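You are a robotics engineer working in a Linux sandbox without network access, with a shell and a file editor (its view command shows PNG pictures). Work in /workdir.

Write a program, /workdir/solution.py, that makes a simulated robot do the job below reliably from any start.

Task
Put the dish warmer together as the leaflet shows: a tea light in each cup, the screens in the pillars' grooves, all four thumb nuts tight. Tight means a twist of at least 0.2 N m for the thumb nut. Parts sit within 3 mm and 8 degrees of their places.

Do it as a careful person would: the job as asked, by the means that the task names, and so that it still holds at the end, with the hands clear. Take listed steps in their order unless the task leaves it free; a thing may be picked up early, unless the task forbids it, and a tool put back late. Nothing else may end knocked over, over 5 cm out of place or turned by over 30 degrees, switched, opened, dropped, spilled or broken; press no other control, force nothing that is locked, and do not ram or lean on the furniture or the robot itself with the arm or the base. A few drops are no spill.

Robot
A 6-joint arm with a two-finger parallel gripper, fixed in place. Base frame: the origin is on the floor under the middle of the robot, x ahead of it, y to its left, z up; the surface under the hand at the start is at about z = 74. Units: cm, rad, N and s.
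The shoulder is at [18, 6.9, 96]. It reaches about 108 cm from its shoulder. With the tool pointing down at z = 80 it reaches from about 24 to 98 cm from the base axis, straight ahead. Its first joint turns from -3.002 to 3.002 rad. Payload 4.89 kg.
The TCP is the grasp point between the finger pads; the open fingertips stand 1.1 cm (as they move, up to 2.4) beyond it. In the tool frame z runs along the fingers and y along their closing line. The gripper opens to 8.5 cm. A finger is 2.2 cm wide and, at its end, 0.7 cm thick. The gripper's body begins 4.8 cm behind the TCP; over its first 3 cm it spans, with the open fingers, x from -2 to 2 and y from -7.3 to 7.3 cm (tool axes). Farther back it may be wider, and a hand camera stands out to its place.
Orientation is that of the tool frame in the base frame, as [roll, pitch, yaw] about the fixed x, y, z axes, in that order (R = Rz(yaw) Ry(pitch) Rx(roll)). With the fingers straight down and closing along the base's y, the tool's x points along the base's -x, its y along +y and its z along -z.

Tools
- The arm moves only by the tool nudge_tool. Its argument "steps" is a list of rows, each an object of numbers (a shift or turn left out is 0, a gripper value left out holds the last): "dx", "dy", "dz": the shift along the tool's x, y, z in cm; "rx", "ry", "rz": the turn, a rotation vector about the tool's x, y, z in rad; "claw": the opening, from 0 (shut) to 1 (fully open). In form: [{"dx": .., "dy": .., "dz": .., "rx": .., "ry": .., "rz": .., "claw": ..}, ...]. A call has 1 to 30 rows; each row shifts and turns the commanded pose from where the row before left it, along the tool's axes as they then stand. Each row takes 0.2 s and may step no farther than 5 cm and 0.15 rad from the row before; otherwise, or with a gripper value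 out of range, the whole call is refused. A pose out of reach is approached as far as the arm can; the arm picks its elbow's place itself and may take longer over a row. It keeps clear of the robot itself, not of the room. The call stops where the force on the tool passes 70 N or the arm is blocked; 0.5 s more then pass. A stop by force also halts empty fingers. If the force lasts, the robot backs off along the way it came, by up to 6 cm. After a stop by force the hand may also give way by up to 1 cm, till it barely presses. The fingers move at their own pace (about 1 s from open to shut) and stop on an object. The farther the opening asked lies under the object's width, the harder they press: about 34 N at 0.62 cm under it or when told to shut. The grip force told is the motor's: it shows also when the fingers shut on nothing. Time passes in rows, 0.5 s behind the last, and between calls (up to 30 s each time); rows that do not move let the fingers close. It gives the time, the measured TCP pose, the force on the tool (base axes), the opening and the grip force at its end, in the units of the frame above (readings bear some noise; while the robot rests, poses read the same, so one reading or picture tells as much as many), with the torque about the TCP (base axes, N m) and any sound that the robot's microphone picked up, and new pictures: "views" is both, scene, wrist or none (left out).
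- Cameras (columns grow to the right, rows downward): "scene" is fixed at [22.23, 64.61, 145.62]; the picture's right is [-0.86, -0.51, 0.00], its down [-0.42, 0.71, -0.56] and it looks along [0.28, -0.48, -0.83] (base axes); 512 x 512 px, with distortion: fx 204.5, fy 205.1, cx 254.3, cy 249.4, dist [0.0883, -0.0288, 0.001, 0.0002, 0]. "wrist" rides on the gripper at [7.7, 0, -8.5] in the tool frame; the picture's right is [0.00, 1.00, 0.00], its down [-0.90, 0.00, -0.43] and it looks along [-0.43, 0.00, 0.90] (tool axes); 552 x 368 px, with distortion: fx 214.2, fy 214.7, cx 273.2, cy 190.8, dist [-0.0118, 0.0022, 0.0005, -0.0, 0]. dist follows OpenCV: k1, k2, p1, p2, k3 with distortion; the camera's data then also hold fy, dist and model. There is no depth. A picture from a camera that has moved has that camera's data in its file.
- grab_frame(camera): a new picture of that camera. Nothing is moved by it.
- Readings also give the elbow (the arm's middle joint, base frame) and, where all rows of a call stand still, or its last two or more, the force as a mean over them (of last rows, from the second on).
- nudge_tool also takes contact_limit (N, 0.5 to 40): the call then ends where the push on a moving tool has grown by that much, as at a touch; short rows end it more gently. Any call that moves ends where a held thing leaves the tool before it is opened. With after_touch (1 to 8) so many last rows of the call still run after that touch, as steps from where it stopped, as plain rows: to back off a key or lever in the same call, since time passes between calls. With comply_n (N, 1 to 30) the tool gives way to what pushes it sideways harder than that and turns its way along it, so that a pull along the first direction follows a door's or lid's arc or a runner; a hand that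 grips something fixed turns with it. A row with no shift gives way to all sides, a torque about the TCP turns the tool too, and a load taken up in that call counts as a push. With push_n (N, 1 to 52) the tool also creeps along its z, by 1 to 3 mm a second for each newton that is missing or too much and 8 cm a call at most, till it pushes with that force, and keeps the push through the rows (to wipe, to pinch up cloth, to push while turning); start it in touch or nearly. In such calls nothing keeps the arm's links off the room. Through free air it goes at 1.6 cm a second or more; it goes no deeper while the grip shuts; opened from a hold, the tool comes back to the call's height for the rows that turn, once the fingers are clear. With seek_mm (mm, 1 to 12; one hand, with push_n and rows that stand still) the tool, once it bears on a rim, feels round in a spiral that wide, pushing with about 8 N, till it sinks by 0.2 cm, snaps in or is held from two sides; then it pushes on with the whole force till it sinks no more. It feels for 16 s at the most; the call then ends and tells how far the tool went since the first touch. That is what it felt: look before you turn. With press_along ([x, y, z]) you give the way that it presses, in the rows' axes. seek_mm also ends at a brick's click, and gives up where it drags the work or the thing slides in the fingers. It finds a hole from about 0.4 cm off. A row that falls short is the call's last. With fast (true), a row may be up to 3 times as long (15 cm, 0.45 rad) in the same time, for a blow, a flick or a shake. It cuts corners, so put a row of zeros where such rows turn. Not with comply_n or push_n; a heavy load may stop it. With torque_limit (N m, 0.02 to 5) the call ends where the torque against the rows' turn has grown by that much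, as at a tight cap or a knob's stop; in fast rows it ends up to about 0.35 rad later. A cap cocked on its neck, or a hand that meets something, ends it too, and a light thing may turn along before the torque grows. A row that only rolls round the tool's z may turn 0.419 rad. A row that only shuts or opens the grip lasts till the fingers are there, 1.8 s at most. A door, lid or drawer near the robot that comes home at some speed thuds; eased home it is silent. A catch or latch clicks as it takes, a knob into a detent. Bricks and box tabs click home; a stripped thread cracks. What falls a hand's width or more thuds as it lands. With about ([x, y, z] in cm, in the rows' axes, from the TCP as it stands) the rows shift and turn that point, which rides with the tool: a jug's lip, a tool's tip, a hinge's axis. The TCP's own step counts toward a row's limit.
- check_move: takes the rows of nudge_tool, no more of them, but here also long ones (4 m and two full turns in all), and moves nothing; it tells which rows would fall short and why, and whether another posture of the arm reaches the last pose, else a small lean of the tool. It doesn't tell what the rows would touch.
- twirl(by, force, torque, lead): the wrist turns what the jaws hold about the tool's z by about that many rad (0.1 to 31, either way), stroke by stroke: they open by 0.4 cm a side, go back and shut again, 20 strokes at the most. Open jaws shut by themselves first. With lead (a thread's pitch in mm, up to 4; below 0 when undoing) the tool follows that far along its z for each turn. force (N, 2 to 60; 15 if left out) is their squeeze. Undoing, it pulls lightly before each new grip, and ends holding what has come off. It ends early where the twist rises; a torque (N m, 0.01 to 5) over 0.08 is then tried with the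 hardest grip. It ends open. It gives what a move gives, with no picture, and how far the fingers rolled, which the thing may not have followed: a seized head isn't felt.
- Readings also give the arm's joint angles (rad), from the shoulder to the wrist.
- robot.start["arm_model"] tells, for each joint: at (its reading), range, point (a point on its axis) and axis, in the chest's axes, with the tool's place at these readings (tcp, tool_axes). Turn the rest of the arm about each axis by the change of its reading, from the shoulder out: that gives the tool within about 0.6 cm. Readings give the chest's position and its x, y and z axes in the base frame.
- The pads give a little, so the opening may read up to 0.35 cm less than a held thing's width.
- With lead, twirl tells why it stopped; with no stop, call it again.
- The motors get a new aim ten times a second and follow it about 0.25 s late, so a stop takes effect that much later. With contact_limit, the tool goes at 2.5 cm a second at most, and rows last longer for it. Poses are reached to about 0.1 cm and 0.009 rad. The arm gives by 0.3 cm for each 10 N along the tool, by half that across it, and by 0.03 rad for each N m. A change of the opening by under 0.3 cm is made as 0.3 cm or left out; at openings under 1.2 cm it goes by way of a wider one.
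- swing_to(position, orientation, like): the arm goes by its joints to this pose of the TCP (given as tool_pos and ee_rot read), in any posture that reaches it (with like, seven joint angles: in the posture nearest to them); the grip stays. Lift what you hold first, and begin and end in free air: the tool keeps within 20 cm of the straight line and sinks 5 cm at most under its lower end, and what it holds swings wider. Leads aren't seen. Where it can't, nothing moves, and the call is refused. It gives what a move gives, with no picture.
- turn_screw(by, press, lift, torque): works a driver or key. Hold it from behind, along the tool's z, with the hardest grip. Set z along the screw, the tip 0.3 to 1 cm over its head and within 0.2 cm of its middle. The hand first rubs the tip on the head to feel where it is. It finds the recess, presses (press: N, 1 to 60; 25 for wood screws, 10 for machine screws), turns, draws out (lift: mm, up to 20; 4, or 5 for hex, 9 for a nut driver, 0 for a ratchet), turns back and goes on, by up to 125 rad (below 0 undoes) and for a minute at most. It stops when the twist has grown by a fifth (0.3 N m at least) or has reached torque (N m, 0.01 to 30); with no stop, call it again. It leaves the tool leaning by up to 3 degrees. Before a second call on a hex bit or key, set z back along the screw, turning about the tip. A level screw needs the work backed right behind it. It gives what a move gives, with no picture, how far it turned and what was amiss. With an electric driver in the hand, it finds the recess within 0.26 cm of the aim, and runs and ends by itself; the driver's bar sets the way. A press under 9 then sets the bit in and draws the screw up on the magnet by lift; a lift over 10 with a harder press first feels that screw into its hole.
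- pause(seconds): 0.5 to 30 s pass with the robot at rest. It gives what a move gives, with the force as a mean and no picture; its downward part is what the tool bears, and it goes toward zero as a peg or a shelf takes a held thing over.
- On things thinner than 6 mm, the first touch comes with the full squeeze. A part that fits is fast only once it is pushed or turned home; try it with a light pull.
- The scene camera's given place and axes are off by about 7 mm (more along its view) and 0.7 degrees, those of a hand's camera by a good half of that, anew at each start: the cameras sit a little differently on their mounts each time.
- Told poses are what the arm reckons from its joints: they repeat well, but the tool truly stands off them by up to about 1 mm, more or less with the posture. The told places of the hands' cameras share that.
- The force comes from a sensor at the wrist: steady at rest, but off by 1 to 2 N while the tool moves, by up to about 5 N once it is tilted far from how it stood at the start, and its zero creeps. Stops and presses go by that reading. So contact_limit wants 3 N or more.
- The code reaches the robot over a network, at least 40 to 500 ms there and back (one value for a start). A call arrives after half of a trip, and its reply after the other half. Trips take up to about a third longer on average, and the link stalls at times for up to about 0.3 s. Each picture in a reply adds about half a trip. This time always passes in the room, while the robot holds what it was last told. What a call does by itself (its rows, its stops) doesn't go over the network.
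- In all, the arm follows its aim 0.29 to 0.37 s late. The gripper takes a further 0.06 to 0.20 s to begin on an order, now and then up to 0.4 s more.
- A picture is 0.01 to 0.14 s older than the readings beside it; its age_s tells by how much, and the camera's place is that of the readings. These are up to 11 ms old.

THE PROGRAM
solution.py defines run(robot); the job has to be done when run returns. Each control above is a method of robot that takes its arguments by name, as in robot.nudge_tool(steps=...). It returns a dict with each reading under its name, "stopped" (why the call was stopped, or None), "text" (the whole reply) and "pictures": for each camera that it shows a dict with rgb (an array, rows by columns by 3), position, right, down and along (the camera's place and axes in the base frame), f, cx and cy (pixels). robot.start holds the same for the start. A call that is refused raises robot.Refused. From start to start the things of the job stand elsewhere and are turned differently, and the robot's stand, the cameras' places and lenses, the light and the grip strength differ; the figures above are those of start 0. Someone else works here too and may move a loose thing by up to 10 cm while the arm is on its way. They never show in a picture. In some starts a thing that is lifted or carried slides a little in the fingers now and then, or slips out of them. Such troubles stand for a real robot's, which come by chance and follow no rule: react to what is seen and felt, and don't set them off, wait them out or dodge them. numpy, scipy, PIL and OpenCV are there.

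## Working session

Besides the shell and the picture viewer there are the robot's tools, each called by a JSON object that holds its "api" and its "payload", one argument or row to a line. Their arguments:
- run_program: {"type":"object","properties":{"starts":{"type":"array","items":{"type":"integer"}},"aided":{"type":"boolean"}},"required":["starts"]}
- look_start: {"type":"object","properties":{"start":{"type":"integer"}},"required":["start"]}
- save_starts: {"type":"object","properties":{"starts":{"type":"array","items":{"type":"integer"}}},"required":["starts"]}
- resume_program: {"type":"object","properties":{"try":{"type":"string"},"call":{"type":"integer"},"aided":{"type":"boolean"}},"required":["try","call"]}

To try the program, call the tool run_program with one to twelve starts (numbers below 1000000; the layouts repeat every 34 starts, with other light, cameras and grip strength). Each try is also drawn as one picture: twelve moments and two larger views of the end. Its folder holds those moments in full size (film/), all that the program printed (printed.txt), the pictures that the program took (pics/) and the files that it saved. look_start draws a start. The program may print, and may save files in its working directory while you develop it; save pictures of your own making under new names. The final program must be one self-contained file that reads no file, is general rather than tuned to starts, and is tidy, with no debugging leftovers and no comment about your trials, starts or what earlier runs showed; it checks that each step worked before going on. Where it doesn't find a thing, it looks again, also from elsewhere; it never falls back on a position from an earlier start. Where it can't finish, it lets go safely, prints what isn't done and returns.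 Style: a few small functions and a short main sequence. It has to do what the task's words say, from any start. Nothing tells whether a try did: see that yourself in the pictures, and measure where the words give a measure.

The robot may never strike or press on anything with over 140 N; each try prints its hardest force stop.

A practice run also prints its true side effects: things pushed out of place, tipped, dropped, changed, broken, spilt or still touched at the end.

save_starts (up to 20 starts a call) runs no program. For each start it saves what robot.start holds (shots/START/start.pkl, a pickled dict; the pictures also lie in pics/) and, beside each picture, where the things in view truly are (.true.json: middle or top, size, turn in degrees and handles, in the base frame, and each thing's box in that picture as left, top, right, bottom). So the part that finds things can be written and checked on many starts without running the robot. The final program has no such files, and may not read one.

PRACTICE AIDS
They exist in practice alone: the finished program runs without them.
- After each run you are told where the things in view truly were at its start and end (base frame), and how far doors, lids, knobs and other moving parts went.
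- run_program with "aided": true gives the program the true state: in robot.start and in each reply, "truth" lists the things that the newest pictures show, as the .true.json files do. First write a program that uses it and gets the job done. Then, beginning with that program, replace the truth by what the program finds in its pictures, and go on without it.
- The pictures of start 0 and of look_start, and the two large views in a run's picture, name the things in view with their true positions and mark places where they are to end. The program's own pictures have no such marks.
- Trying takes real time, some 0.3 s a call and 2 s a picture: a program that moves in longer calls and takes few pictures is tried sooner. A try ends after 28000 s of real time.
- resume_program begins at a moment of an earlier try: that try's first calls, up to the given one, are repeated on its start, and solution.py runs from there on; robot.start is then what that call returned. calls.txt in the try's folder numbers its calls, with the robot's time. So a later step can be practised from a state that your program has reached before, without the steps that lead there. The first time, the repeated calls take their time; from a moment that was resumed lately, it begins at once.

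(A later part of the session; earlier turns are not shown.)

```bash
cd /workdir; ls; ls dev dev/src; wc -l dev/src/*.py; ls runs 2>/dev/null | tail -20
```

```text
dev
pics
runs
shots
solution.py
start0
dev:
build.sh
c1.py
chaos.py
chaos_screen.py
cl.py
dv.py
ed.py
exp1.py
exp2.py
exp3.py
exp4.py
exp5.py
exp6.py
exp7.py
exp8.py
exp_screen.py
hooks.py
k1.py
k10.py
k11.py
k12.py
k13.py
k14.py
k15.py
k16.py
k17.py
k18.py
k19.py
k2.py
k20.py
k21.py
k22.py
k23.py
k24.py
k25.py
k26.py
k27.py
k28.py
k29.py
k3.py
k30.py
k31.py
k32.py
k33.py
k34.py
k35.py
k36.py
k4.py
k5.py
k6.py
k7.py
k8.py
k9.py
layouts.py
lib0.py
logm.py
lv.py
m0.npy
m1.npy
m1.py
m2.py
m3.py
m4.py
m5.py
m6.py
m7.py
m8.py
mkres.py
mont.py
mount_start0.npy
mount_start1.npy
mount_start13.npy
mount_start14.npy
mount_start2.npy
mount_start24.npy
mount_start5.npy
mount_start8.npy
off.py
out
pv.py
q.py
q2.py
res_screen.py
room.py
rs.sh
sheet.py
slides.py
src
src_021
src_025
src_026
src_027
src_028
src_032
src_041
src_042
src_045
src_046
st.py
t1.py
t2.py
t3.py
t_drag.py
t_drag2.py
t_end.py
t_mock.py
t_slide.py
t_tries.py
truth.py
vis0.py

dev/src:
a_geom.py
b_arm.py
c_parts.py
d_view.py
e_find.py
f_bench.py
g_hand.py
h_job.py
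   82 dev/src/a_geom.py
  162 dev/src/b_arm.py
  215 dev/src/c_parts.py
  153 dev/src/d_view.py
  133 dev/src/e_find.py
  308 dev/src/f_bench.py
  433 dev/src/g_hand.py
  370 dev/src/h_job.py
 1856 total
045_start74
045_start91
045_start96
046_start75
046_start76
046_start77
046_start78
046_start79
046_start80
046_start81
046_start82
046_start83
046_start84
047_start76
047_start83
048_start76
049_start76
050_start76
051_start76
052_start76
```

```bash
cd /workdir; cat dev/src/a_geom.py dev/src/b_arm.py dev/src/c_parts.py
```

```text
"""Puts the dish warmer together: cups, tea lights, pillars, screens, grate and thumb nuts.

Lengths are in cm and angles in rad. A pose is a 4 x 4 matrix in the robot's base frame. The origin
of a part is the middle of its underside (of a pillar: the middle of the bore), with z up.
"""
import itertools
import math

import cv2
import numpy as np
from scipy.spatial.transform import Rotation

TABLE = 74.0
UP = np.array([0.0, 0.0, 1.0])
SIGNS = list(itertools.product((1, -1), repeat=2))


class Trouble(Exception):
    """A step did not work out; the message tells what was seen or felt."""


# ---------------------------------------------------------------- poses

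def pose(place=(0, 0, 0), turn=(0, 0, 0)):
    matrix = np.eye(4)
    matrix[:3, :3] = cv2.Rodrigues(np.array(turn, float))[0]
    matrix[:3, 3] = place
    return matrix


def upright(x, y, z, yaw=0.0):
    return pose((x, y, z), (0, 0, yaw))


def shifted(frame, by):
    return pose(by) @ frame


def raised(frame, by):
    return shifted(frame, by * UP)


def inverse(frame):
    return np.linalg.inv(frame)


def carry(frame, points):
    return np.asarray(points) @ frame[:3, :3].T + frame[:3, 3]


def turn_of(frame):
    return Rotation.from_matrix(frame[:3, :3]).as_rotvec()


def yaw_of(frame):
    return math.atan2(frame[1, 0], frame[0, 0])


def wrap(angle, period=2 * math.pi):
    return (angle + period / 2) % period - period / 2


def heading(yaw):
    return np.array([math.cos(yaw), math.sin(yaw), 0.0])


def apart(a, b):
    """Level distance between two poses."""
    return math.dist(a[:2, 3], b[:2, 3])


def hand_pose(place, yaw, lean=(0, 0, 0)):
    """The tool pointing down with its camera facing along yaw, the fingertips swung out by lean."""
    return pose(place, np.cross(lean, UP)) @ pose(turn=yaw * UP) @ np.diag([-1.0, 1, -1, 1])


def yaw_and_lean(tool):
    out = tool[:3, 2] * (1, 1, 0)
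    lean = out / np.sinc(math.acos(np.clip(-tool[2, 2], -1, 1)) / math.pi)
    level = pose(turn=np.cross(UP, lean)) @ tool
    return math.atan2(-level[1, 0], -level[0, 0]), lean


# ---------------------------------------------------------------- the arm

SHOULDER = np.array([6.0, 0.0, 96.0])
SIDE_OFFSET, WRIST_LINK, HAND_LENGTH, STRETCH = 13.4, 10.04, 24.18, 81.7
FULL_OPENING = 8.5
SIGHT_LINE = np.linspace((6, 0, -6), (2.3, 0, -1), 4)[:, None] + np.outer((-1, 1), (1.2, 1.5, 1))


def azimuth(place):
    return math.atan2(place[1] - SHOULDER[1], place[0] - SHOULDER[0])


def posture(tool):
    """First and last joint angle, the reach left over, and the middles of the wrist's housings."""
    wrist = tool[:3, 3] - HAND_LENGTH * tool[:3, 2]
    first = azimuth(wrist) - math.asin(min(1, SIDE_OFFSET / math.dist(wrist[:2], SHOULDER[:2])))
    side = heading(first + math.pi / 2)
    link = np.cross(tool[:3, 2], side)
    link /= np.linalg.norm(link)
    knuckle = wrist - WRIST_LINK * link
    forearm = knuckle - SIDE_OFFSET * side
    last = math.atan2(-link @ tool[:3, 1], -link @ tool[:3, 0])
    return first, -last, STRETCH - math.dist(forearm, SHOULDER), np.array([wrist, knuckle, forearm])


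def reachable(*tools, spare=0.6):
    return all(abs(last) < 2.95 and spare < left < 58 and housings[:, 2].min() > TABLE + 8
               for _, last, left, housings in map(posture, tools))


def straight_way(start, goal, step=4.5):
    """Poses from start to goal, turning the way that the last joint's range allows."""
    (yaw, lean), (end_yaw, end_lean) = yaw_and_lean(start), yaw_and_lean(goal)
    (first, last), (end_first, end_last) = posture(start)[:2], posture(goal)[:2]
    swing = end_first - first - end_last + last
    swing += wrap(end_yaw - yaw - swing)
    shift = goal[:3, 3] - start[:3, 3]
    count = math.ceil(max(np.linalg.norm(shift) / step, 0.5,
                          math.hypot(swing, 1.3 * np.linalg.norm(end_lean - lean)) / 0.135))
    return [hand_pose(start[:3, 3] + s * shift, yaw + s * swing, lean + s * (end_lean - lean))
            for s in np.linspace(0, 1, count + 1)]


def tip_depth(opening):
    """How far the fingertips stand beyond the TCP."""
    return float(np.interp(opening, (2.7, 3.8, 4.8, 6.5, 7.5, 8.5), (2.42, 2.3, 2.14, 1.8, 1.5, 1.11)))


def hand_boxes(opening):
    """Boxes round the fingers, their links, the body and the camera, in the tool frame."""
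    half, tip = opening / 2, tip_depth(opening)
    finger = [((-1.1, half, tip - 3.9), (1.1, half + 0.9, tip)),
              ((-1.4, half + 0.3, tip - 4.5), (1.4, half + 1.5, tip - 0.9)),
              ((-1.9, half, -5.5), (1.9, min(half + 4.0, 7.3), tip - 3.6))]
    mirrored = [((lo[0], -hi[1], lo[2]), (hi[0], -lo[1], hi[2])) for lo, hi in finger]
    body = [((-2, -7.3, -9), (2, 7.3, -4.8)), ((-6, -4, -22), (4, 4, -7)), ((4, -2.3, -12), (10.3, 2.3, -7.2))]
    return np.array(finger + mirrored + body)


def lowest(tool, boxes):
    """The height of the lowest corner of boxes in the tool frame."""
    return tool[2, 3] + (boxes * tool[2, :3]).min(1).sum(1).min()


def clearance(tool, boxes, cloud):
    """How far the hand's boxes and the wrist stay from a cloud of points and from the arm's inner
    limits; below 0 out of reach."""
    if not reachable(tool):
        return -1.0
    left, housings = posture(tool)[2:]
    local = carry(inverse(tool), cloud)
    local = local[(abs(local) < abs(boxes).max((0, 1)) + 3).all(1), None]
    outside = np.maximum(np.maximum(boxes[:, 0] - local, local - boxes[:, 1]), 0)
    wrist = np.linalg.norm(cloud[cloud[:, 2] > TABLE + 3, None] - housings, axis=2)
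    return min(np.linalg.norm(outside, axis=2).min(initial=3), wrist.min(initial=10) - 7, (58 - left) / 3)


class Arm:
    """Moves the tool to absolute poses. The robot takes steps from its last aim and does not tell
    that aim, so it is estimated from the readings."""

    def __init__(self, robot):
        self.robot = robot
        self.read(robot.start)
        self.lose_aim()

    def read(self, reply):
        self.reply = reply
        self.tool = pose(reply["tool_pos"], Rotation.from_euler("xyz", reply["ee_rot"]).as_rotvec())
        self.opening = reply["gripper_width"]
        return reply

    @property
    def load(self):
        """The force and the torque on the tool."""
        return np.r_[self.reply["contact_force"], self.reply["ft_torque"]]

    def lose_aim(self):
        self.aim, self.doubt = self.tool.copy(), np.diag([0.06] * 3 + [0.004] * 3) ** 2

    def track_aim(self, goal):
        """One Kalman step: a wrong idea of the aim's turn shows as a miss that grows with the way."""
        spread = np.eye(6)
        spread[:3, 3:] = np.cross(goal[:3, 3] - self.aim[:3, 3], np.eye(3))
        doubt = spread @ self.doubt @ spread.T + np.diag([0.003] * 3 + [0.0001] * 3) ** 2
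        miss = np.r_[self.tool[:3, 3] - goal[:3, 3], turn_of(self.tool @ inverse(goal))]
        if np.linalg.norm(miss[:3]) > 0.7 or np.linalg.norm(miss[3:]) > 0.03:
            return self.lose_aim()
        gain = doubt @ np.linalg.inv(doubt + np.diag([0.04] * 3 + [0.003] * 3) ** 2)
        fix = gain @ miss
        self.aim, self.doubt = pose(turn=fix[3:]) @ goal, doubt - gain @ doubt
        self.aim[:3, 3] = goal[:3, 3] + fix[:3]

    def move(self, goal, opening=None, step=4.5, look=False, touch=None, push=None):
        """Goes straight to goal. With touch (N) it stops at a contact, and tells whether it did.
        With push (N) it keeps pressing along the fingers on the way."""
        way = straight_way(self.aim, goal, step)
        way += [way[-1]] * (2 if look else 0)
        for i in range(0, len(way) - 1, 30):
            leg = way[i:i + 31]
            rows = [dict(zip(("dx", "dy", "dz", "rx", "ry", "rz"), map(float, [*d[:3, 3], *turn_of(d)])))
                    for d in (inverse(a) @ b for a, b in zip(leg, leg[1:]))]
            if opening is not None:
                rows[0]["claw"] = float(np.clip(opening / FULL_OPENING, 0, 1))
            options = {"contact_limit": touch} if touch else {"push_n": push} if push else {}
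            if look and i + 31 >= len(way):
                options["views"] = "wrist"
            if self.read(self.robot.nudge_tool(steps=rows, **options))["stopped"]:
                return self.stopped(goal, touch)
        if touch:
            self.aim = goal.copy()
        elif push:
            self.lose_aim()
        else:
            self.track_aim(goal)
        return False

    def stopped(self, goal, touch):
        why = self.reply["stopped"]
        if not touch or "as much as was asked" not in why:
            self.lose_aim()
            raise Trouble(why)
        line = goal[:3, 3] - self.aim[:3, 3]
        line /= np.linalg.norm(line)
        self.aim = shifted(self.aim, line * (line @ (self.tool[:3, 3] - self.aim[:3, 3])))
        self.doubt[:3, :3] += np.outer(line, line) * 0.1 ** 2
        return True

    def dial(self, goal, tolerance):
        """Goes to goal until its turn is met; the arm ignores small turns, so it swings away first."""
        for _ in range(8):
            self.move(goal)
            if np.linalg.norm(turn_of(self.tool @ inverse(goal)) * (0.5, 0.5, 1)) < tolerance:
                return
            self.move(goal @ pose(turn=(0, 0, 0.04)))
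        self.move(goal)

    def fingers(self, opening, look=False):
        row = {"claw": float(np.clip(opening / FULL_OPENING, 0, 1))}
        self.read(self.robot.nudge_tool(steps=[row, {"dz": 0.0}], **({"views": "wrist"} if look else {})))

# ---------------------------------------------------------------- the parts

PLATE_TOP, RING_HEIGHT, ROD_TOP, CUP_FLOOR, PILLAR_HEIGHT, RAIL = 1.2, 0.5, 9.1, 0.5, 6.2, 0.5
THREAD_PITCH, RACK_TOP = 1.25, 2.1
SLOTS = [upright(0, y, 0.6) for y in (-2.5, 2.5)]
RINGS = (-6.8, 0.0, 6.8)
RODS = [(11.5 * sx, 5.5 * sy) for sx, sy in SIGNS]
BARS = (-6.8, -2.27, 2.27, 6.8)
ALL_ROUND, LENGTHWISE, CROSSWISE = np.arange(24) * math.pi / 12, (0, math.pi), (math.pi / 2, -math.pi / 2)


def circle(radius, x=0.0, y=0.0):
    angles = np.linspace(0, 2 * math.pi, int(12 + 10 * radius), endpoint=False)
    return (x, y) + radius / math.cos(angles[1] / 2) * np.c_[np.cos(angles), np.sin(angles)]


def oblong(half_x, half_y, x=0.0, y=0.0):
    return (x, y) + np.array([(-1, -1), (1, -1), (1, 1), (-1, 1)]) * (half_x, half_y)


def spread(start, end, count):
    return np.linspace(start, end, 2 * max(1, round(count)) + 1)[1::2]


def prism(outline, low, high, spacing=0.4, posts=3, creases=True):
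    """Samples of a prism's edges, posts of them on each upright one. A row holds the point, the
    tangent, the normals of the two faces, and whether the edge shows when both faces do."""
    ends = np.roll(outline, -1, axis=0)
    ways = np.array([heading(math.atan2(y, x)) for x, y in ends - outline])
    outs, rows = np.cross(ways, UP), []
    for start, end, way, out, before in zip(outline, ends, ways, outs, np.roll(outs, 1, axis=0)):
        for point in spread(start, end, max(math.dist(start, end) / spacing, 3 * (len(outline) == 4))):
            rows += [[*point, high, *way, *UP, *out, creases], [*point, low, *way, *-UP, *out, creases]]
        rows += [[*start, z, *UP, *before, *out, creases and before @ out < 0.5] for z in spread(low, high, posts)]
    return np.array(rows, float)


def rim(outline, z, facing=1):
    """Samples of a hole's edge in a face that looks up (1) or down (-1)."""
    rows = prism(outline, z, z)
    rows = rows[rows[:, 8] == facing]
    rows[:, 9:12] = rows[:, 6:9]
    return rows


def plate_edges():
    """The plate's bevelled top edge, trusted only from well inside, where it hides its own shadow."""
    rows = prism(oblong(13.5, 7.5), 0, PLATE_TOP - 0.13, creases=False)
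    rows[:, 11] = 0.24
    return rows[rows[:, 8] == 1]


def screen_edges():
    """A screen's edges. From steeply above only its bright top counts, and the ends of that fourfold."""
    rows = prism(oblong(10.4, 0.15), 0, 4.6, 0.5, 14, False)
    rows[:, [8, 11]] -= 0.5 * (rows[:, [8, 11]] == 0)
    return np.vstack([rows, *[rows[(rows[:, 8] == 1) & (abs(rows[:, 9]) > 0.5)]] * 3])


def block(outline, low, high):
    return [(*outline.min(0), low), (*outline.max(0), high)]


def round_blocks(radius, low, high):
    return [block(oblong(radius * math.cos(a), radius * math.sin(a)), low, high) for a in (0.4, 0.8, 1.2)]


class Kind:
    """One sort of part.

    edges and blocks are its shape, and period is the turn about z that leaves it the same. It is
    taken as found where the share sure of its edges shows. A pinch is (x, y, the height of the
    fingertips, the hand's yaw, width, and maybe a roll of all that about x). It is put in place by
    its pinches, and may be shifted by its handles too.
    """

    def __init__(self, name, edges, blocks, count=0, colour=None, period=0.0, sure=0.6, pinches=(), handles=()):
        self.name, self.count, self.colour, self.period, self.sure = name, count, colour, period, sure
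        self.edges, self.blocks, self.pinches, self.handles = np.vstack(edges), np.array(blocks, float), pinches, handles
        tops = [(x, y, hi[2]) for lo, hi in self.blocks for x in spread(lo[0], hi[0], 1) for y in spread(lo[1], hi[1], 1)]
        self.points = np.unique(np.vstack([self.edges[:, :3], *self.blocks, tops]), axis=0)
        self.middle = (self.points.min(0) + self.points.max(0)) / 2
        self.size = np.ptp(self.points, axis=0)
        self.large = bool(self.size.max() > 10)


def by_its_ends(height):
    """The pinches of a part that lies on its side by its top and its foot."""
    return [(0, height / 2, -0.5, yaw, height, math.pi / 2) for yaw in LENGTHWISE]


def disc(name, tiers, holes, tips, handles=(), **more):
    """A round part made of tiers (radius, low, high), the widest and highest first."""
    return Kind(name, [prism(circle(radius), *heights) for radius, *heights in tiers] + holes,
                [box for tier in tiers for box in round_blocks(*tier)],
                pinches=[(0, 0, tips, yaw, 2 * tiers[0][0]) for yaw in ALL_ROUND],
                handles=[*handles, *by_its_ends(tiers[0][2])], **more)


PILLAR_OUTLINE = np.array([(-1, -1), (1.7, -1), (1.7, -0.23), (1, -0.23), (1, 0.23), (1.7, 0.23), (1.7, 1), (-1, 1)])
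GRATE_PRISMS = ([(oblong(13.5, 1.4, y=y), 0, RAIL) for y in (-5.5, 5.5)]
                + [(oblong(0.44, 6.5, x=x), RAIL, 2.3) for x in BARS])
LEAFLET_PRISMS = [(oblong(14 - z / 2.4, 21.5, x=14 + z / 2.4), z, z + 1.5) for z in np.arange(0, 26, 1.5)]

BASE = Kind("base", [plate_edges()] + [prism(circle(0.35, *rod), PLATE_TOP, ROD_TOP, 1, 10, False) for rod in RODS],
            [block(oblong(13.3, 7.3), 0, 1.0)], 1, "dark", math.pi, 0.62,
            handles=[(0, 0, PLATE_TOP + 0.7, yaw, 4.72) for yaw in LENGTHWISE])
CUP = disc("cup", [(2.36, 0, 1.5)], [rim(circle(2.0), 1.5)], count=3, colour="teal", sure=0.6, tips=0.65)
TEA = disc("tea light", [(1.9, 0, 1.8)], [], count=3, colour="pale", sure=0.8, tips=0.7,
           handles=[(0, 0, 1.25, yaw, 3.8) for yaw in ALL_ROUND[::2]])
NUT = disc("thumb nut", [(1.32, 0.33, 1.5), (0.75, 0, 0.33)], [rim(circle(0.42), 1.5), rim(circle(0.42), 0, -1)],
           count=4, colour="brass", sure=0.75, tips=0.4)
PILLAR = Kind("pillar", [prism(PILLAR_OUTLINE, 0, PILLAR_HEIGHT, 0.3, 9),
                         rim(circle(0.44), PILLAR_HEIGHT), rim(circle(0.44), 0, -1)],
              [block(oblong(1, 1), 0, PILLAR_HEIGHT)]
              + [block(oblong(0.35, 0.385, 1.35, y), 0, PILLAR_HEIGHT) for y in (-0.615, 0.615)],
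              4, "pale", 2 * math.pi, 0.65,
              [(0, 0, 3.3, yaw, 2.0) for yaw in LENGTHWISE] + [(0.35, 0, 3.3, yaw, 2.7) for yaw in CROSSWISE],
              by_its_ends(PILLAR_HEIGHT))
SCREEN = Kind("screen", [screen_edges()], [block(oblong(10.4, 0.15), 0, 4.6)],
              2, "copper", math.pi, 0.75, [(-2 * math.cos(yaw), 0, 3.2, yaw, 0.3) for yaw in LENGTHWISE],
              [(x, 0, 3.4, yaw, 0.3) for x in (0, -4, 4, -6, 6) for yaw in LENGTHWISE])
SHEET = Kind("screen", [prism(oblong(10.4, 0.15), 0, 4.6, 0.5, 9, False)], SCREEN.blocks, 0, "rust", math.pi)
GRATE = Kind("grate", [prism(*part, 0.6, 1, False) for part in GRATE_PRISMS] + [rim(circle(0.47, *rod), RAIL) for rod in RODS],
             [block(*part) for part in GRATE_PRISMS], 1, "red", math.pi, 0.68,
             [(0, 0, 1.0, yaw, 5.5) for yaw in CROSSWISE],
             [(x, y, 1.0, yaw, 1.0) for x in BARS[::3] for y in (0, -2.5, 2.5, -5.4, 5.4) for yaw in CROSSWISE]
             + [(*rod, 0.12, yaw, 2.8) for rod in RODS for yaw in LENGTHWISE])
RACK = Kind("rack", [prism(oblong(7, y), 0, 0.6) for y in (1, 2, 3, 4)] + [prism(oblong(1, 4, x), 0, RACK_TOP) for x in (-6, 6)],
            [block(oblong(7, 4), 0, 0.6)])
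LEAFLET = Kind("leaflet", [prism(*part, 1.5, 1) for part in LEAFLET_PRISMS], [block(*part) for part in LEAFLET_PRISMS[2::4]])
KINDS = (BASE, GRATE, SCREEN, CUP, NUT, PILLAR, TEA)


class Rest:
    """One way in which a part can lie on the table: its pose there, the heights at which it shows
    its colour, the turns at which to look for it, and the finer turns to try round each of those."""

    def __init__(self, kind, turn=(0, 0, 0), levels=(1.0,), lift=0.0):
        points = carry(pose(turn=turn), kind.points)
        length, width, height = np.ptp(points, axis=0)
        self.pose, self.levels = pose((lift - points[:, 2].min()) * UP, turn), lift + height * np.array(levels)
        period = kind.period if abs(self.pose[2, 2]) > 0.99 else 2 * math.pi
        self.yaws, self.turns = [0.0], np.arange(0, period + 0.01, math.pi / 18)
        if max(length / width, width / length) > 1.5:
            self.yaws = np.arange(0, math.pi, 0.08 if kind.large else 0.2)
        if kind.large:
            self.turns = np.linspace(-0.09, 0.09, 7)


FLIPPED, ON_EDGE, ON_BACK, ON_SIDE = (math.pi, 0, 0), (0, math.pi / 2, 0), (0, -math.pi / 2, 0), (math.pi / 2, 0, 0)
UPRIGHT_FACE = (0.3, 0.6, 0.9)
RESTS = {BASE: [Rest(BASE, levels=(0.1,))],
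         GRATE: [Rest(GRATE, levels=(0.3,))],
         SCREEN: [Rest(SCREEN, levels=UPRIGHT_FACE, lift=0.6), Rest(SCREEN, ON_SIDE, lift=0.5)],
         CUP: [Rest(CUP, levels=(0.7,)), Rest(CUP, FLIPPED), Rest(CUP, ON_EDGE, UPRIGHT_FACE)],
         TEA: [Rest(TEA), Rest(TEA, ON_EDGE, (0.8,))],
         NUT: [Rest(NUT), Rest(NUT, FLIPPED), Rest(NUT, ON_EDGE, UPRIGHT_FACE)],
         PILLAR: [Rest(PILLAR, turn) for turn in ((0, 0, 0), ON_EDGE, ON_BACK, ON_SIDE)]}


class Thing:
    """One part and where it is believed to be. Its riders sit on it, each at its seat, and move with it."""

    def __init__(self, kind, at):
        self.kind, self.seat, self.held, self.riders = kind, None, False, []
        self.pose = self.home = at

    @property
    def pose(self):
        return self._pose

    @pose.setter
    def pose(self, at):
        self._pose = at
        for rider in self.riders:
            rider.pose = at @ rider.seat

    @property
    def middle(self):
        return carry(self.pose, self.kind.middle)

    @property
    def points(self):
        return carry(self.pose, self.kind.points)

    @property
    def floor(self):
        return self.points[:, 2].min()

    @property
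    def up(self):
        """The way up, in the part's own axes."""
        return self.pose[2, :3]

    @property
    def fallen(self):
        return bool(self.up[2] < 0.9)

    @property
    def sure(self):
        """The share of its edges that must show; fewer do on a part that has fallen over."""
        return 0.5 if self.fallen else self.kind.sure

    def turned_over(self):
        return Thing(self.kind, self.pose @ pose(self.kind.size[2] * UP, FLIPPED))

    def gap(self, points):
        """How far the points lie outside the thing's bounds, seen from above."""
        level = np.array(points, float)
        level[..., 2] = self.middle[2]
        outside = abs(carry(inverse(self.pose), level) - self.kind.middle) - self.kind.size / 2
        return np.linalg.norm(np.maximum(outside, 0), axis=-1)
```

```bash
cd /workdir; cat dev/src/d_view.py dev/src/e_find.py
```

```text
# ---------------------------------------------------------------- pictures

def ramp(value, zero, one):
    return np.clip((value - zero) / (one - zero), 0, 1)


def sample(image, pixels):
    if not pixels.size:
        return np.zeros(pixels.shape[:-1] + image.shape[2:])
    flat = np.asarray(pixels, np.float32).reshape(-1, pixels.shape[-2], 2)
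    found = cv2.remap(image, flat, None, cv2.INTER_LINEAR)
    return found.reshape(pixels.shape[:-1] + image.shape[2:])


def colour_masks(log, clear):
    """How well each pixel matches each colour, judged against the pale blue of the table."""
    def shades(image):
        return image[..., 0] - image[..., 2], image[..., 1] - image[..., ::2].mean(-1), image.mean(-1)
    warm, green, light = shades(log)
    blue = (clear > 0) & (abs(warm + 0.3) < 0.24) & (abs(green - 0.03) < 0.1)
    table = np.median(log[blue], axis=0) if blue.sum() > 500 else np.median(log[clear > 0], axis=0) + (-0.1, 0, 0.1)
    warm, green, light = shades(log - table)
    copper = ramp(warm, 0.7, 1.1) * ramp(green, -0.35, -0.2)
    return {"table": ramp(abs(warm), 0.17, 0.1) * ramp(abs(green), 0.12, 0.07),
            "teal": ramp(warm, 0.05, -0.15) * ramp(green, 0.08, 0.18),
            "pale": ramp(warm, 0.07, 0.16) * ramp(warm, 0.8, 0.6) * ramp(light, -0.5, -0.25),
            "brass": ramp(warm, 0.45, 0.8) * ramp(green, -0.05, 0.08),
            "copper": copper,
            "rust": copper * ramp(warm / 2 - green, 0.5, 0.65),
            "red": ramp(warm, 0.7, 1.1) * ramp(green, -0.2, -0.35),
            "dark": ramp(light, -0.3, -0.6) * ramp(warm, 0.12, 0.22) * ramp(warm, 1.0, 0.8)}


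def edge_field(log):
    """The strength of the edge at each pixel, as a vector at twice the angle of its normal."""
    slope = (cv2.Sobel(log, cv2.CV_32F, 1, 0) + 1j * cv2.Sobel(log, cv2.CV_32F, 0, 1)) / 8
    doubled = (slope * slope).mean(2)
    doubled /= abs(doubled) + 0.03 ** 2
    return np.dstack([doubled.real, doubled.imag]).astype(np.float32)


class View:
    """A picture of the wrist camera. mount is the camera's true pose relative to the told one."""

    def __init__(self, picture, tool, opening, mount):
        self.picture, self.tool = picture, tool
        self.told = pose(picture["position"])
        self.told[:3, :3] = Rotation.from_matrix(np.c_[picture["right"], picture["down"], picture["along"]]).as_matrix()
        self.camera = self.told @ mount
        rgb = picture["rgb"].astype(np.float32)
        self.light = (rgb / 255) ** 2.2
        self.clear = np.zeros(rgb.shape[:2], np.float32)
        self.clear[3:-3, 3:-3] = 1
        for box in hand_boxes(opening)[:7]:
            corners = self.project(carry(tool, list(itertools.product(*box.T))))
            cv2.fillConvexPoly(self.clear, cv2.convexHull(corners.round().astype(np.int32)), 0)
        log = np.log(cv2.GaussianBlur(rgb, (0, 0), 0.8) + 6)
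        self.masks, self.field = colour_masks(log, self.clear), edge_field(log)

    def project(self, points, camera=None):
        local = carry(inverse(self.camera if camera is None else camera), points)
        x, y = (local[..., i] / np.maximum(local[..., 2], 0.01) for i in (0, 1))
        k1, k2, p1, p2, k3 = self.picture["dist"]
        r = np.minimum(x * x + y * y, 4)
        radial = 1 + r * (k1 + r * (k2 + r * k3))
        bent = np.stack([x * radial + 2 * p1 * x * y + p2 * (r + 2 * x * x),
                         y * radial + 2 * p2 * x * y + p1 * (r + 2 * y * y)], -1)
        return bent * (self.picture["f"], self.picture["fy"]) + (self.picture["cx"] - 0.5, self.picture["cy"] - 0.5)

    def hidden(self, points, things):
        """Which points lie behind a block of one of the things."""
        covered = np.zeros(len(points), bool)
        for thing in things:
            to_part = inverse(thing.pose)
            start = carry(to_part, points)[:, None]
            ray = carry(to_part, self.camera[:3, 3]) - start + 1e-9
            low, high = ((thing.kind.blocks[:, i] + inset - start) / ray for i, inset in ((0, 0.04), (1, -0.04)))
            enter, leave = np.minimum(low, high).max(2), np.maximum(low, high).min(2)
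            covered |= ((enter < leave) & (leave > 0) & (enter < 1)).any(1)
        return covered

    def outline(self, thing):
        """Points on the edges that face the camera, each with a second point a little along its edge.
        Edges at the thing's foot are lost in the shadow there."""
        edges = thing.kind.edges
        eye = carry(inverse(thing.pose), self.camera[:3, 3]) - edges[:, :3]
        first, second = ((eye * edges[:, i:i + 3]).sum(1) > 0 for i in (6, 9))
        edges = edges[(first != second) | (first & second & (edges[:, 12] > 0))]
        pairs = carry(thing.pose, np.stack([edges[:, :3], edges[:, :3] + 0.01 * edges[:, 3:6]], 1))
        return pairs[thing.held | (thing.kind is SHEET or thing.kind is SCREEN and thing.fallen) | (pairs[:, 0, 2] > thing.floor + 0.4)]

    def edges(self, thing, others=()):
        """The edge samples of the thing and its riders in this picture: points, their normals in
        the picture, and the share of them that nothing else covers."""
        pairs = np.vstack([self.outline(thing), *(self.outline(rider)[::3] for rider in thing.riders)])
        pairs = pairs[~self.hidden(pairs[:, 0], [thing, *thing.riders])]
        points, pixels = pairs[:, 0], self.project(pairs)
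        tangents = pixels[:, 1] - pixels[:, 0]
        normals = tangents[:, ::-1] * (1, -1) / (np.linalg.norm(tangents, axis=1, keepdims=True) + 1e-9)
        shown = (sample(self.clear, pixels[:, 0]) > 0.9) & ~self.hidden(points, others)
        return points[shown], normals[shown], shown.sum() / max(len(shown), 1)

    def nearest_edges(self, pixels, normals, reach):
        """For each pixel, how far along its normal the likeliest edge lies, and that edge's contrast."""
        steps = np.arange(-reach - 1, reach + 1.01, 0.25)
        lines = pixels[:, None] + steps[:, None] * normals[:, None]
        along = (normals[:, ::-1] * (1, -1))[:, None]
        profile = sum(sample(self.light, lines + k * along) for k in (-1, 0, 1)) / 3
        profile = cv2.GaussianBlur(profile, (5, 1), 1.2)
        slope = np.linalg.norm(profile[:, 4:] - profile[:, :-4], axis=2)
        contrast = (slope / (np.linalg.norm(profile[:, 2:-2], axis=2) + 0.03))[:, 1:-1]
        before, here, after = slope[:, :-2], slope[:, 1:-1], slope[:, 2:]
        contrast = contrast * ((here >= after) & (here > before))
        offsets = steps[3:-3] + 0.125 * (after - before) / np.maximum(2 * here - before - after, 1e-6)
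        best = np.arange(len(pixels)), np.argmax(contrast * np.exp(-(steps[3:-3] / reach) ** 2), axis=1)
        return np.clip(offsets[best], -reach, reach), contrast[best]


def nudged(frame, change):
    """The motion that shifts and turns by change, in the axes of frame."""
    return frame @ pose(change[:3], change[3:]) @ inverse(frame)


def fit(thing, views, frame, doubt, others=(), mount_doubt=(0,) * 6, reaches=(3, 2, 1.5)):
    """Moves the thing so that its edges lie on those in the pictures. doubt is how far it may shift
    and turn in the axes of frame. With mount_doubt the camera's mount is corrected too."""
    doubt = np.r_[doubt, mount_doubt]
    probes = np.diag(doubt)[doubt > 0] * 1e-3
    start, cameras, total = thing.pose, [view.camera for view in views], np.zeros(len(probes))
    for reach in reaches:
        found = []
        for view in views:
            points, normals, _ = view.edges(thing, others)
            if len(points):
                pixels = view.project(points)
                moves = [view.project(carry(nudged(frame, p[:6]), points), view.camera @ pose(p[6:9], p[9:])) - pixels
                         for p in probes]
                found.append(np.c_[(*view.nearest_edges(pixels, normals, reach), (moves * normals).sum(2).T * 1e3)])
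        if not found:
            return
        found = np.vstack(found)
        offsets, contrast, slopes = found[:, 0], found[:, 1], found[:, 2:]
        step = np.zeros(len(probes))
        for width in np.geomspace(reach, 0.5, 6):
            weights = ramp(contrast, 0.03, 0.2) / (1 + ((offsets - slopes @ step) / width) ** 2) ** 2 / 0.5 ** 2
            step = np.linalg.solve(slopes.T * weights @ slopes + np.eye(len(step)), slopes.T * weights @ offsets - total)
        total += step
        change = total @ probes * 1e3
        thing.pose = nudged(frame, change[:6]) @ start
        for view, camera in zip(views, cameras):
            view.camera = camera @ pose(change[6:9], change[9:])


# ---------------------------------------------------------------- finding parts in a picture

CELL = 0.3


def footprint(thing):
    """The thing's outline from above, as a picture centred on its middle."""
    half = int(np.linalg.norm(thing.kind.size) / 2 / CELL) + 5
    shape = np.zeros((2 * half + 1,) * 2, np.uint8)
    for box in thing.kind.blocks:
        corners = (carry(thing.pose, list(itertools.product(*box.T))) - thing.middle)[:, :2] / CELL + half
        cv2.fillConvexPoly(shape, cv2.convexHull(corners.round().astype(np.int32)), 1)
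    return shape


def guesses(view, kind, rest, centre, span):
    """Poses within span of centre, and resting at its height, at which the picture has the kind's
    colour in the kind's outline, each with how well it does, the best first."""
    steps = np.arange(-span - kind.size.max() / 2, span + kind.size.max() / 2, CELL)
    cells = np.dstack([*np.meshgrid(centre[0] + steps, centre[1] + steps), np.zeros((len(steps),) * 2)])
    levels = [view.project(cells + (centre[2] + z) * UP) for z in rest.levels]
    clear = np.min([sample(view.clear, pixels) for pixels in levels], axis=0)
    colour = np.min([sample(view.masks[kind.colour], pixels) for pixels in levels], axis=0) * clear
    if colour.sum() < 10:
        return []
    things, scores = [Thing(kind, upright(0, 0, centre[2], yaw) @ rest.pose) for yaw in rest.yaws], []
    for thing in things:
        inside = footprint(thing)
        around = cv2.dilate(inside, np.ones((7, 7))) - cv2.dilate(inside, np.ones((3, 3)))
        within, without = (cv2.filter2D(colour, -1, part / part.sum(), borderType=0)
                           / np.maximum(cv2.filter2D(clear, -1, part / part.sum(), borderType=0), 0.6)
                           for part in (inside, around))
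        scores.append(within - without)
    score, which = np.max(scores, axis=0), np.argmax(scores, axis=0)
    peaks = np.argwhere((score > 0.2) & (score == cv2.dilate(score, np.ones((9, 9)))))
    peaks = sorted(map(tuple, peaks), key=lambda peak: -score[peak])[:2 * kind.count + 4]
    return [(shifted(things[which[peak]].pose, (cells[peak] - things[which[peak]].middle) * (1, 1, 0)), score[peak])
            for peak in peaks]


def level_shifts(thing, view, span):
    """A grid of shifts up to span, about a pixel apart."""
    step = np.linalg.norm(thing.middle - view.camera[:3, 3]) / view.picture["f"] * 1.3
    steps = np.linspace(-span, span, 2 * math.ceil(span / step) + 1)
    return np.array(list(itertools.product(steps, steps, [0])))


def sweep(thing, view, shifts, turns=(0,), others=()):
    """Moves the thing by the one of shifts and the one of turns at which most edges agree."""
    start, frame, best = thing.pose, pose(thing.middle), (-1, thing.pose)
    for turn in turns:
        thing.pose = nudged(frame, (0, 0, 0, 0, 0, turn)) @ start
        points, normals, _ = view.edges(thing, others)
        if len(points):
            points, normals = (rows[::len(points) // 200 + 1] for rows in (points, normals))
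            doubled = np.c_[normals[:, 0] ** 2 - normals[:, 1] ** 2, 2 * normals.prod(1)]
            scores = (sample(view.field, view.project(points + shifts[:, None])) * doubled).sum(2).mean(1)
            best = max(best, (scores.max(), shifted(thing.pose, shifts[scores.argmax()])), key=lambda b: b[0])
    thing.pose = best[1]


def support(thing, view, others=()):
    """The share of the thing's visible edges that the picture bears out, and the share visible."""
    points, normals, shown = view.edges(thing, others)
    if len(points) < 8:
        return 0.0, 0.0
    pixels = view.project(points)
    offsets, contrast = view.nearest_edges(pixels, normals, 1.5)
    field = sample(view.field, pixels)
    aligned = np.cos(np.arctan2(field[:, 1], field[:, 0]) - 2 * np.arctan2(normals[:, 1], normals[:, 0]))
    return (ramp(contrast, 0.03, 0.1) * ramp(abs(offsets), 1.3, 0.7) * ramp(aligned, 0.3, 0.7)).mean(), shown


def evidence(thing, view, others=()):
    """How many more of the thing's edge samples show than a bare half."""
    return (support(thing, view, others)[0] - 0.5) * len(view.edges(thing, others)[0])


def coloured(thing, view, others=()):
    """The share of the kind's colour just inside the thing's visible edges, or just inside those of its top."""
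    points = view.edges(thing, others)[0]
    top = points[:, 2] > thing.points[:, 2].max() - 0.1
    if top.sum() < 8:
        return 0.0
    inward = (thing.middle - points) * (1, 1, 0)
    pixels = view.project(points + 0.25 * inward / np.linalg.norm(inward, axis=1, keepdims=True))
    shares = sample(view.masks[thing.kind.colour], pixels)
    return max(shares.mean(), shares[top].mean())


def on_table(thing, view, others=()):
    """The share of table among what the picture shows round the thing."""
    inside = footprint(thing)
    around = cv2.dilate(inside, np.ones((11, 11))) - cv2.dilate(inside, np.ones((9, 9)))
    cells = (np.argwhere(around)[:, ::-1] - len(inside) // 2) * CELL + thing.middle[:2]
    cells = np.c_[cells, np.full(len(cells), TABLE)]
    pixels = view.project(cells)
    shown = sample(view.clear, pixels) * ~view.hidden(cells, [thing, *others])
    return sample(view.masks["table"], pixels) @ shown / (shown.sum() + 1)


def wrong_way_up(thing, view, others=()):
    """Tells whether the picture clearly shows the thing the other way up than believed.
    A tea light is alike at both ends but for its wick, a dark speck that fades with distance.
    A nut's hub may be lost in shade or glare, so not seeing it proves nothing."""
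    if thing.kind is NUT and thing.fallen:
        return False
    if thing.kind is not TEA:
        over = thing.turned_over()
        over.held = thing.held
        return evidence(over, view, others) > evidence(thing, view, others) + 8
    eye = view.camera[:3, 3] - thing.middle
    facing = eye @ thing.pose[:3, 2] / np.linalg.norm(eye)
    grey = cv2.GaussianBlur(view.light.mean(2), (0, 0), 0.6) + 1e-3
    specks = grey / cv2.morphologyEx(grey, cv2.MORPH_CLOSE, np.ones((7, 7)))
    centre = [(x, y, np.sign(facing)) for x, y in itertools.product(np.arange(-0.4, 0.41, 0.05), repeat=2)]
    darkest = sample(specks, view.project(carry(thing.pose, TEA.middle + centre))).min()
    faintest = 0.75 + 0.028 * (np.linalg.norm(eye) - 13)
    return facing > 0.25 and darkest > faintest or facing < -0.25 and darkest < min(faintest, 0.85)


def settle(thing, view, span, turns, others=()):
    """Finds the exact place of a thing that lies about where it is believed to be.
    The grate looks much the same one bar along, so it is tried there too."""
    options = [thing]
    if thing.kind is GRATE:
        options += [Thing(GRATE, thing.pose @ pose((bars * (BARS[1] - BARS[0]), 0, 0))) for bars in (-1, 1)]
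    for option in options:
        sweep(option, view, level_shifts(option, view, span), turns, others)
        fit(option, [view], pose(option.middle), (0.5, 0.5, 0, 0, 0, 0.1 * (len(turns) > 1)), others, reaches=(2, 1.5, 1.5))
    if len(options) > 1:
        thing.pose = max(options, key=lambda option: support(option, view, others)[0] + 0.08 * (option is thing)).pose
    return support(thing, view, others)
```

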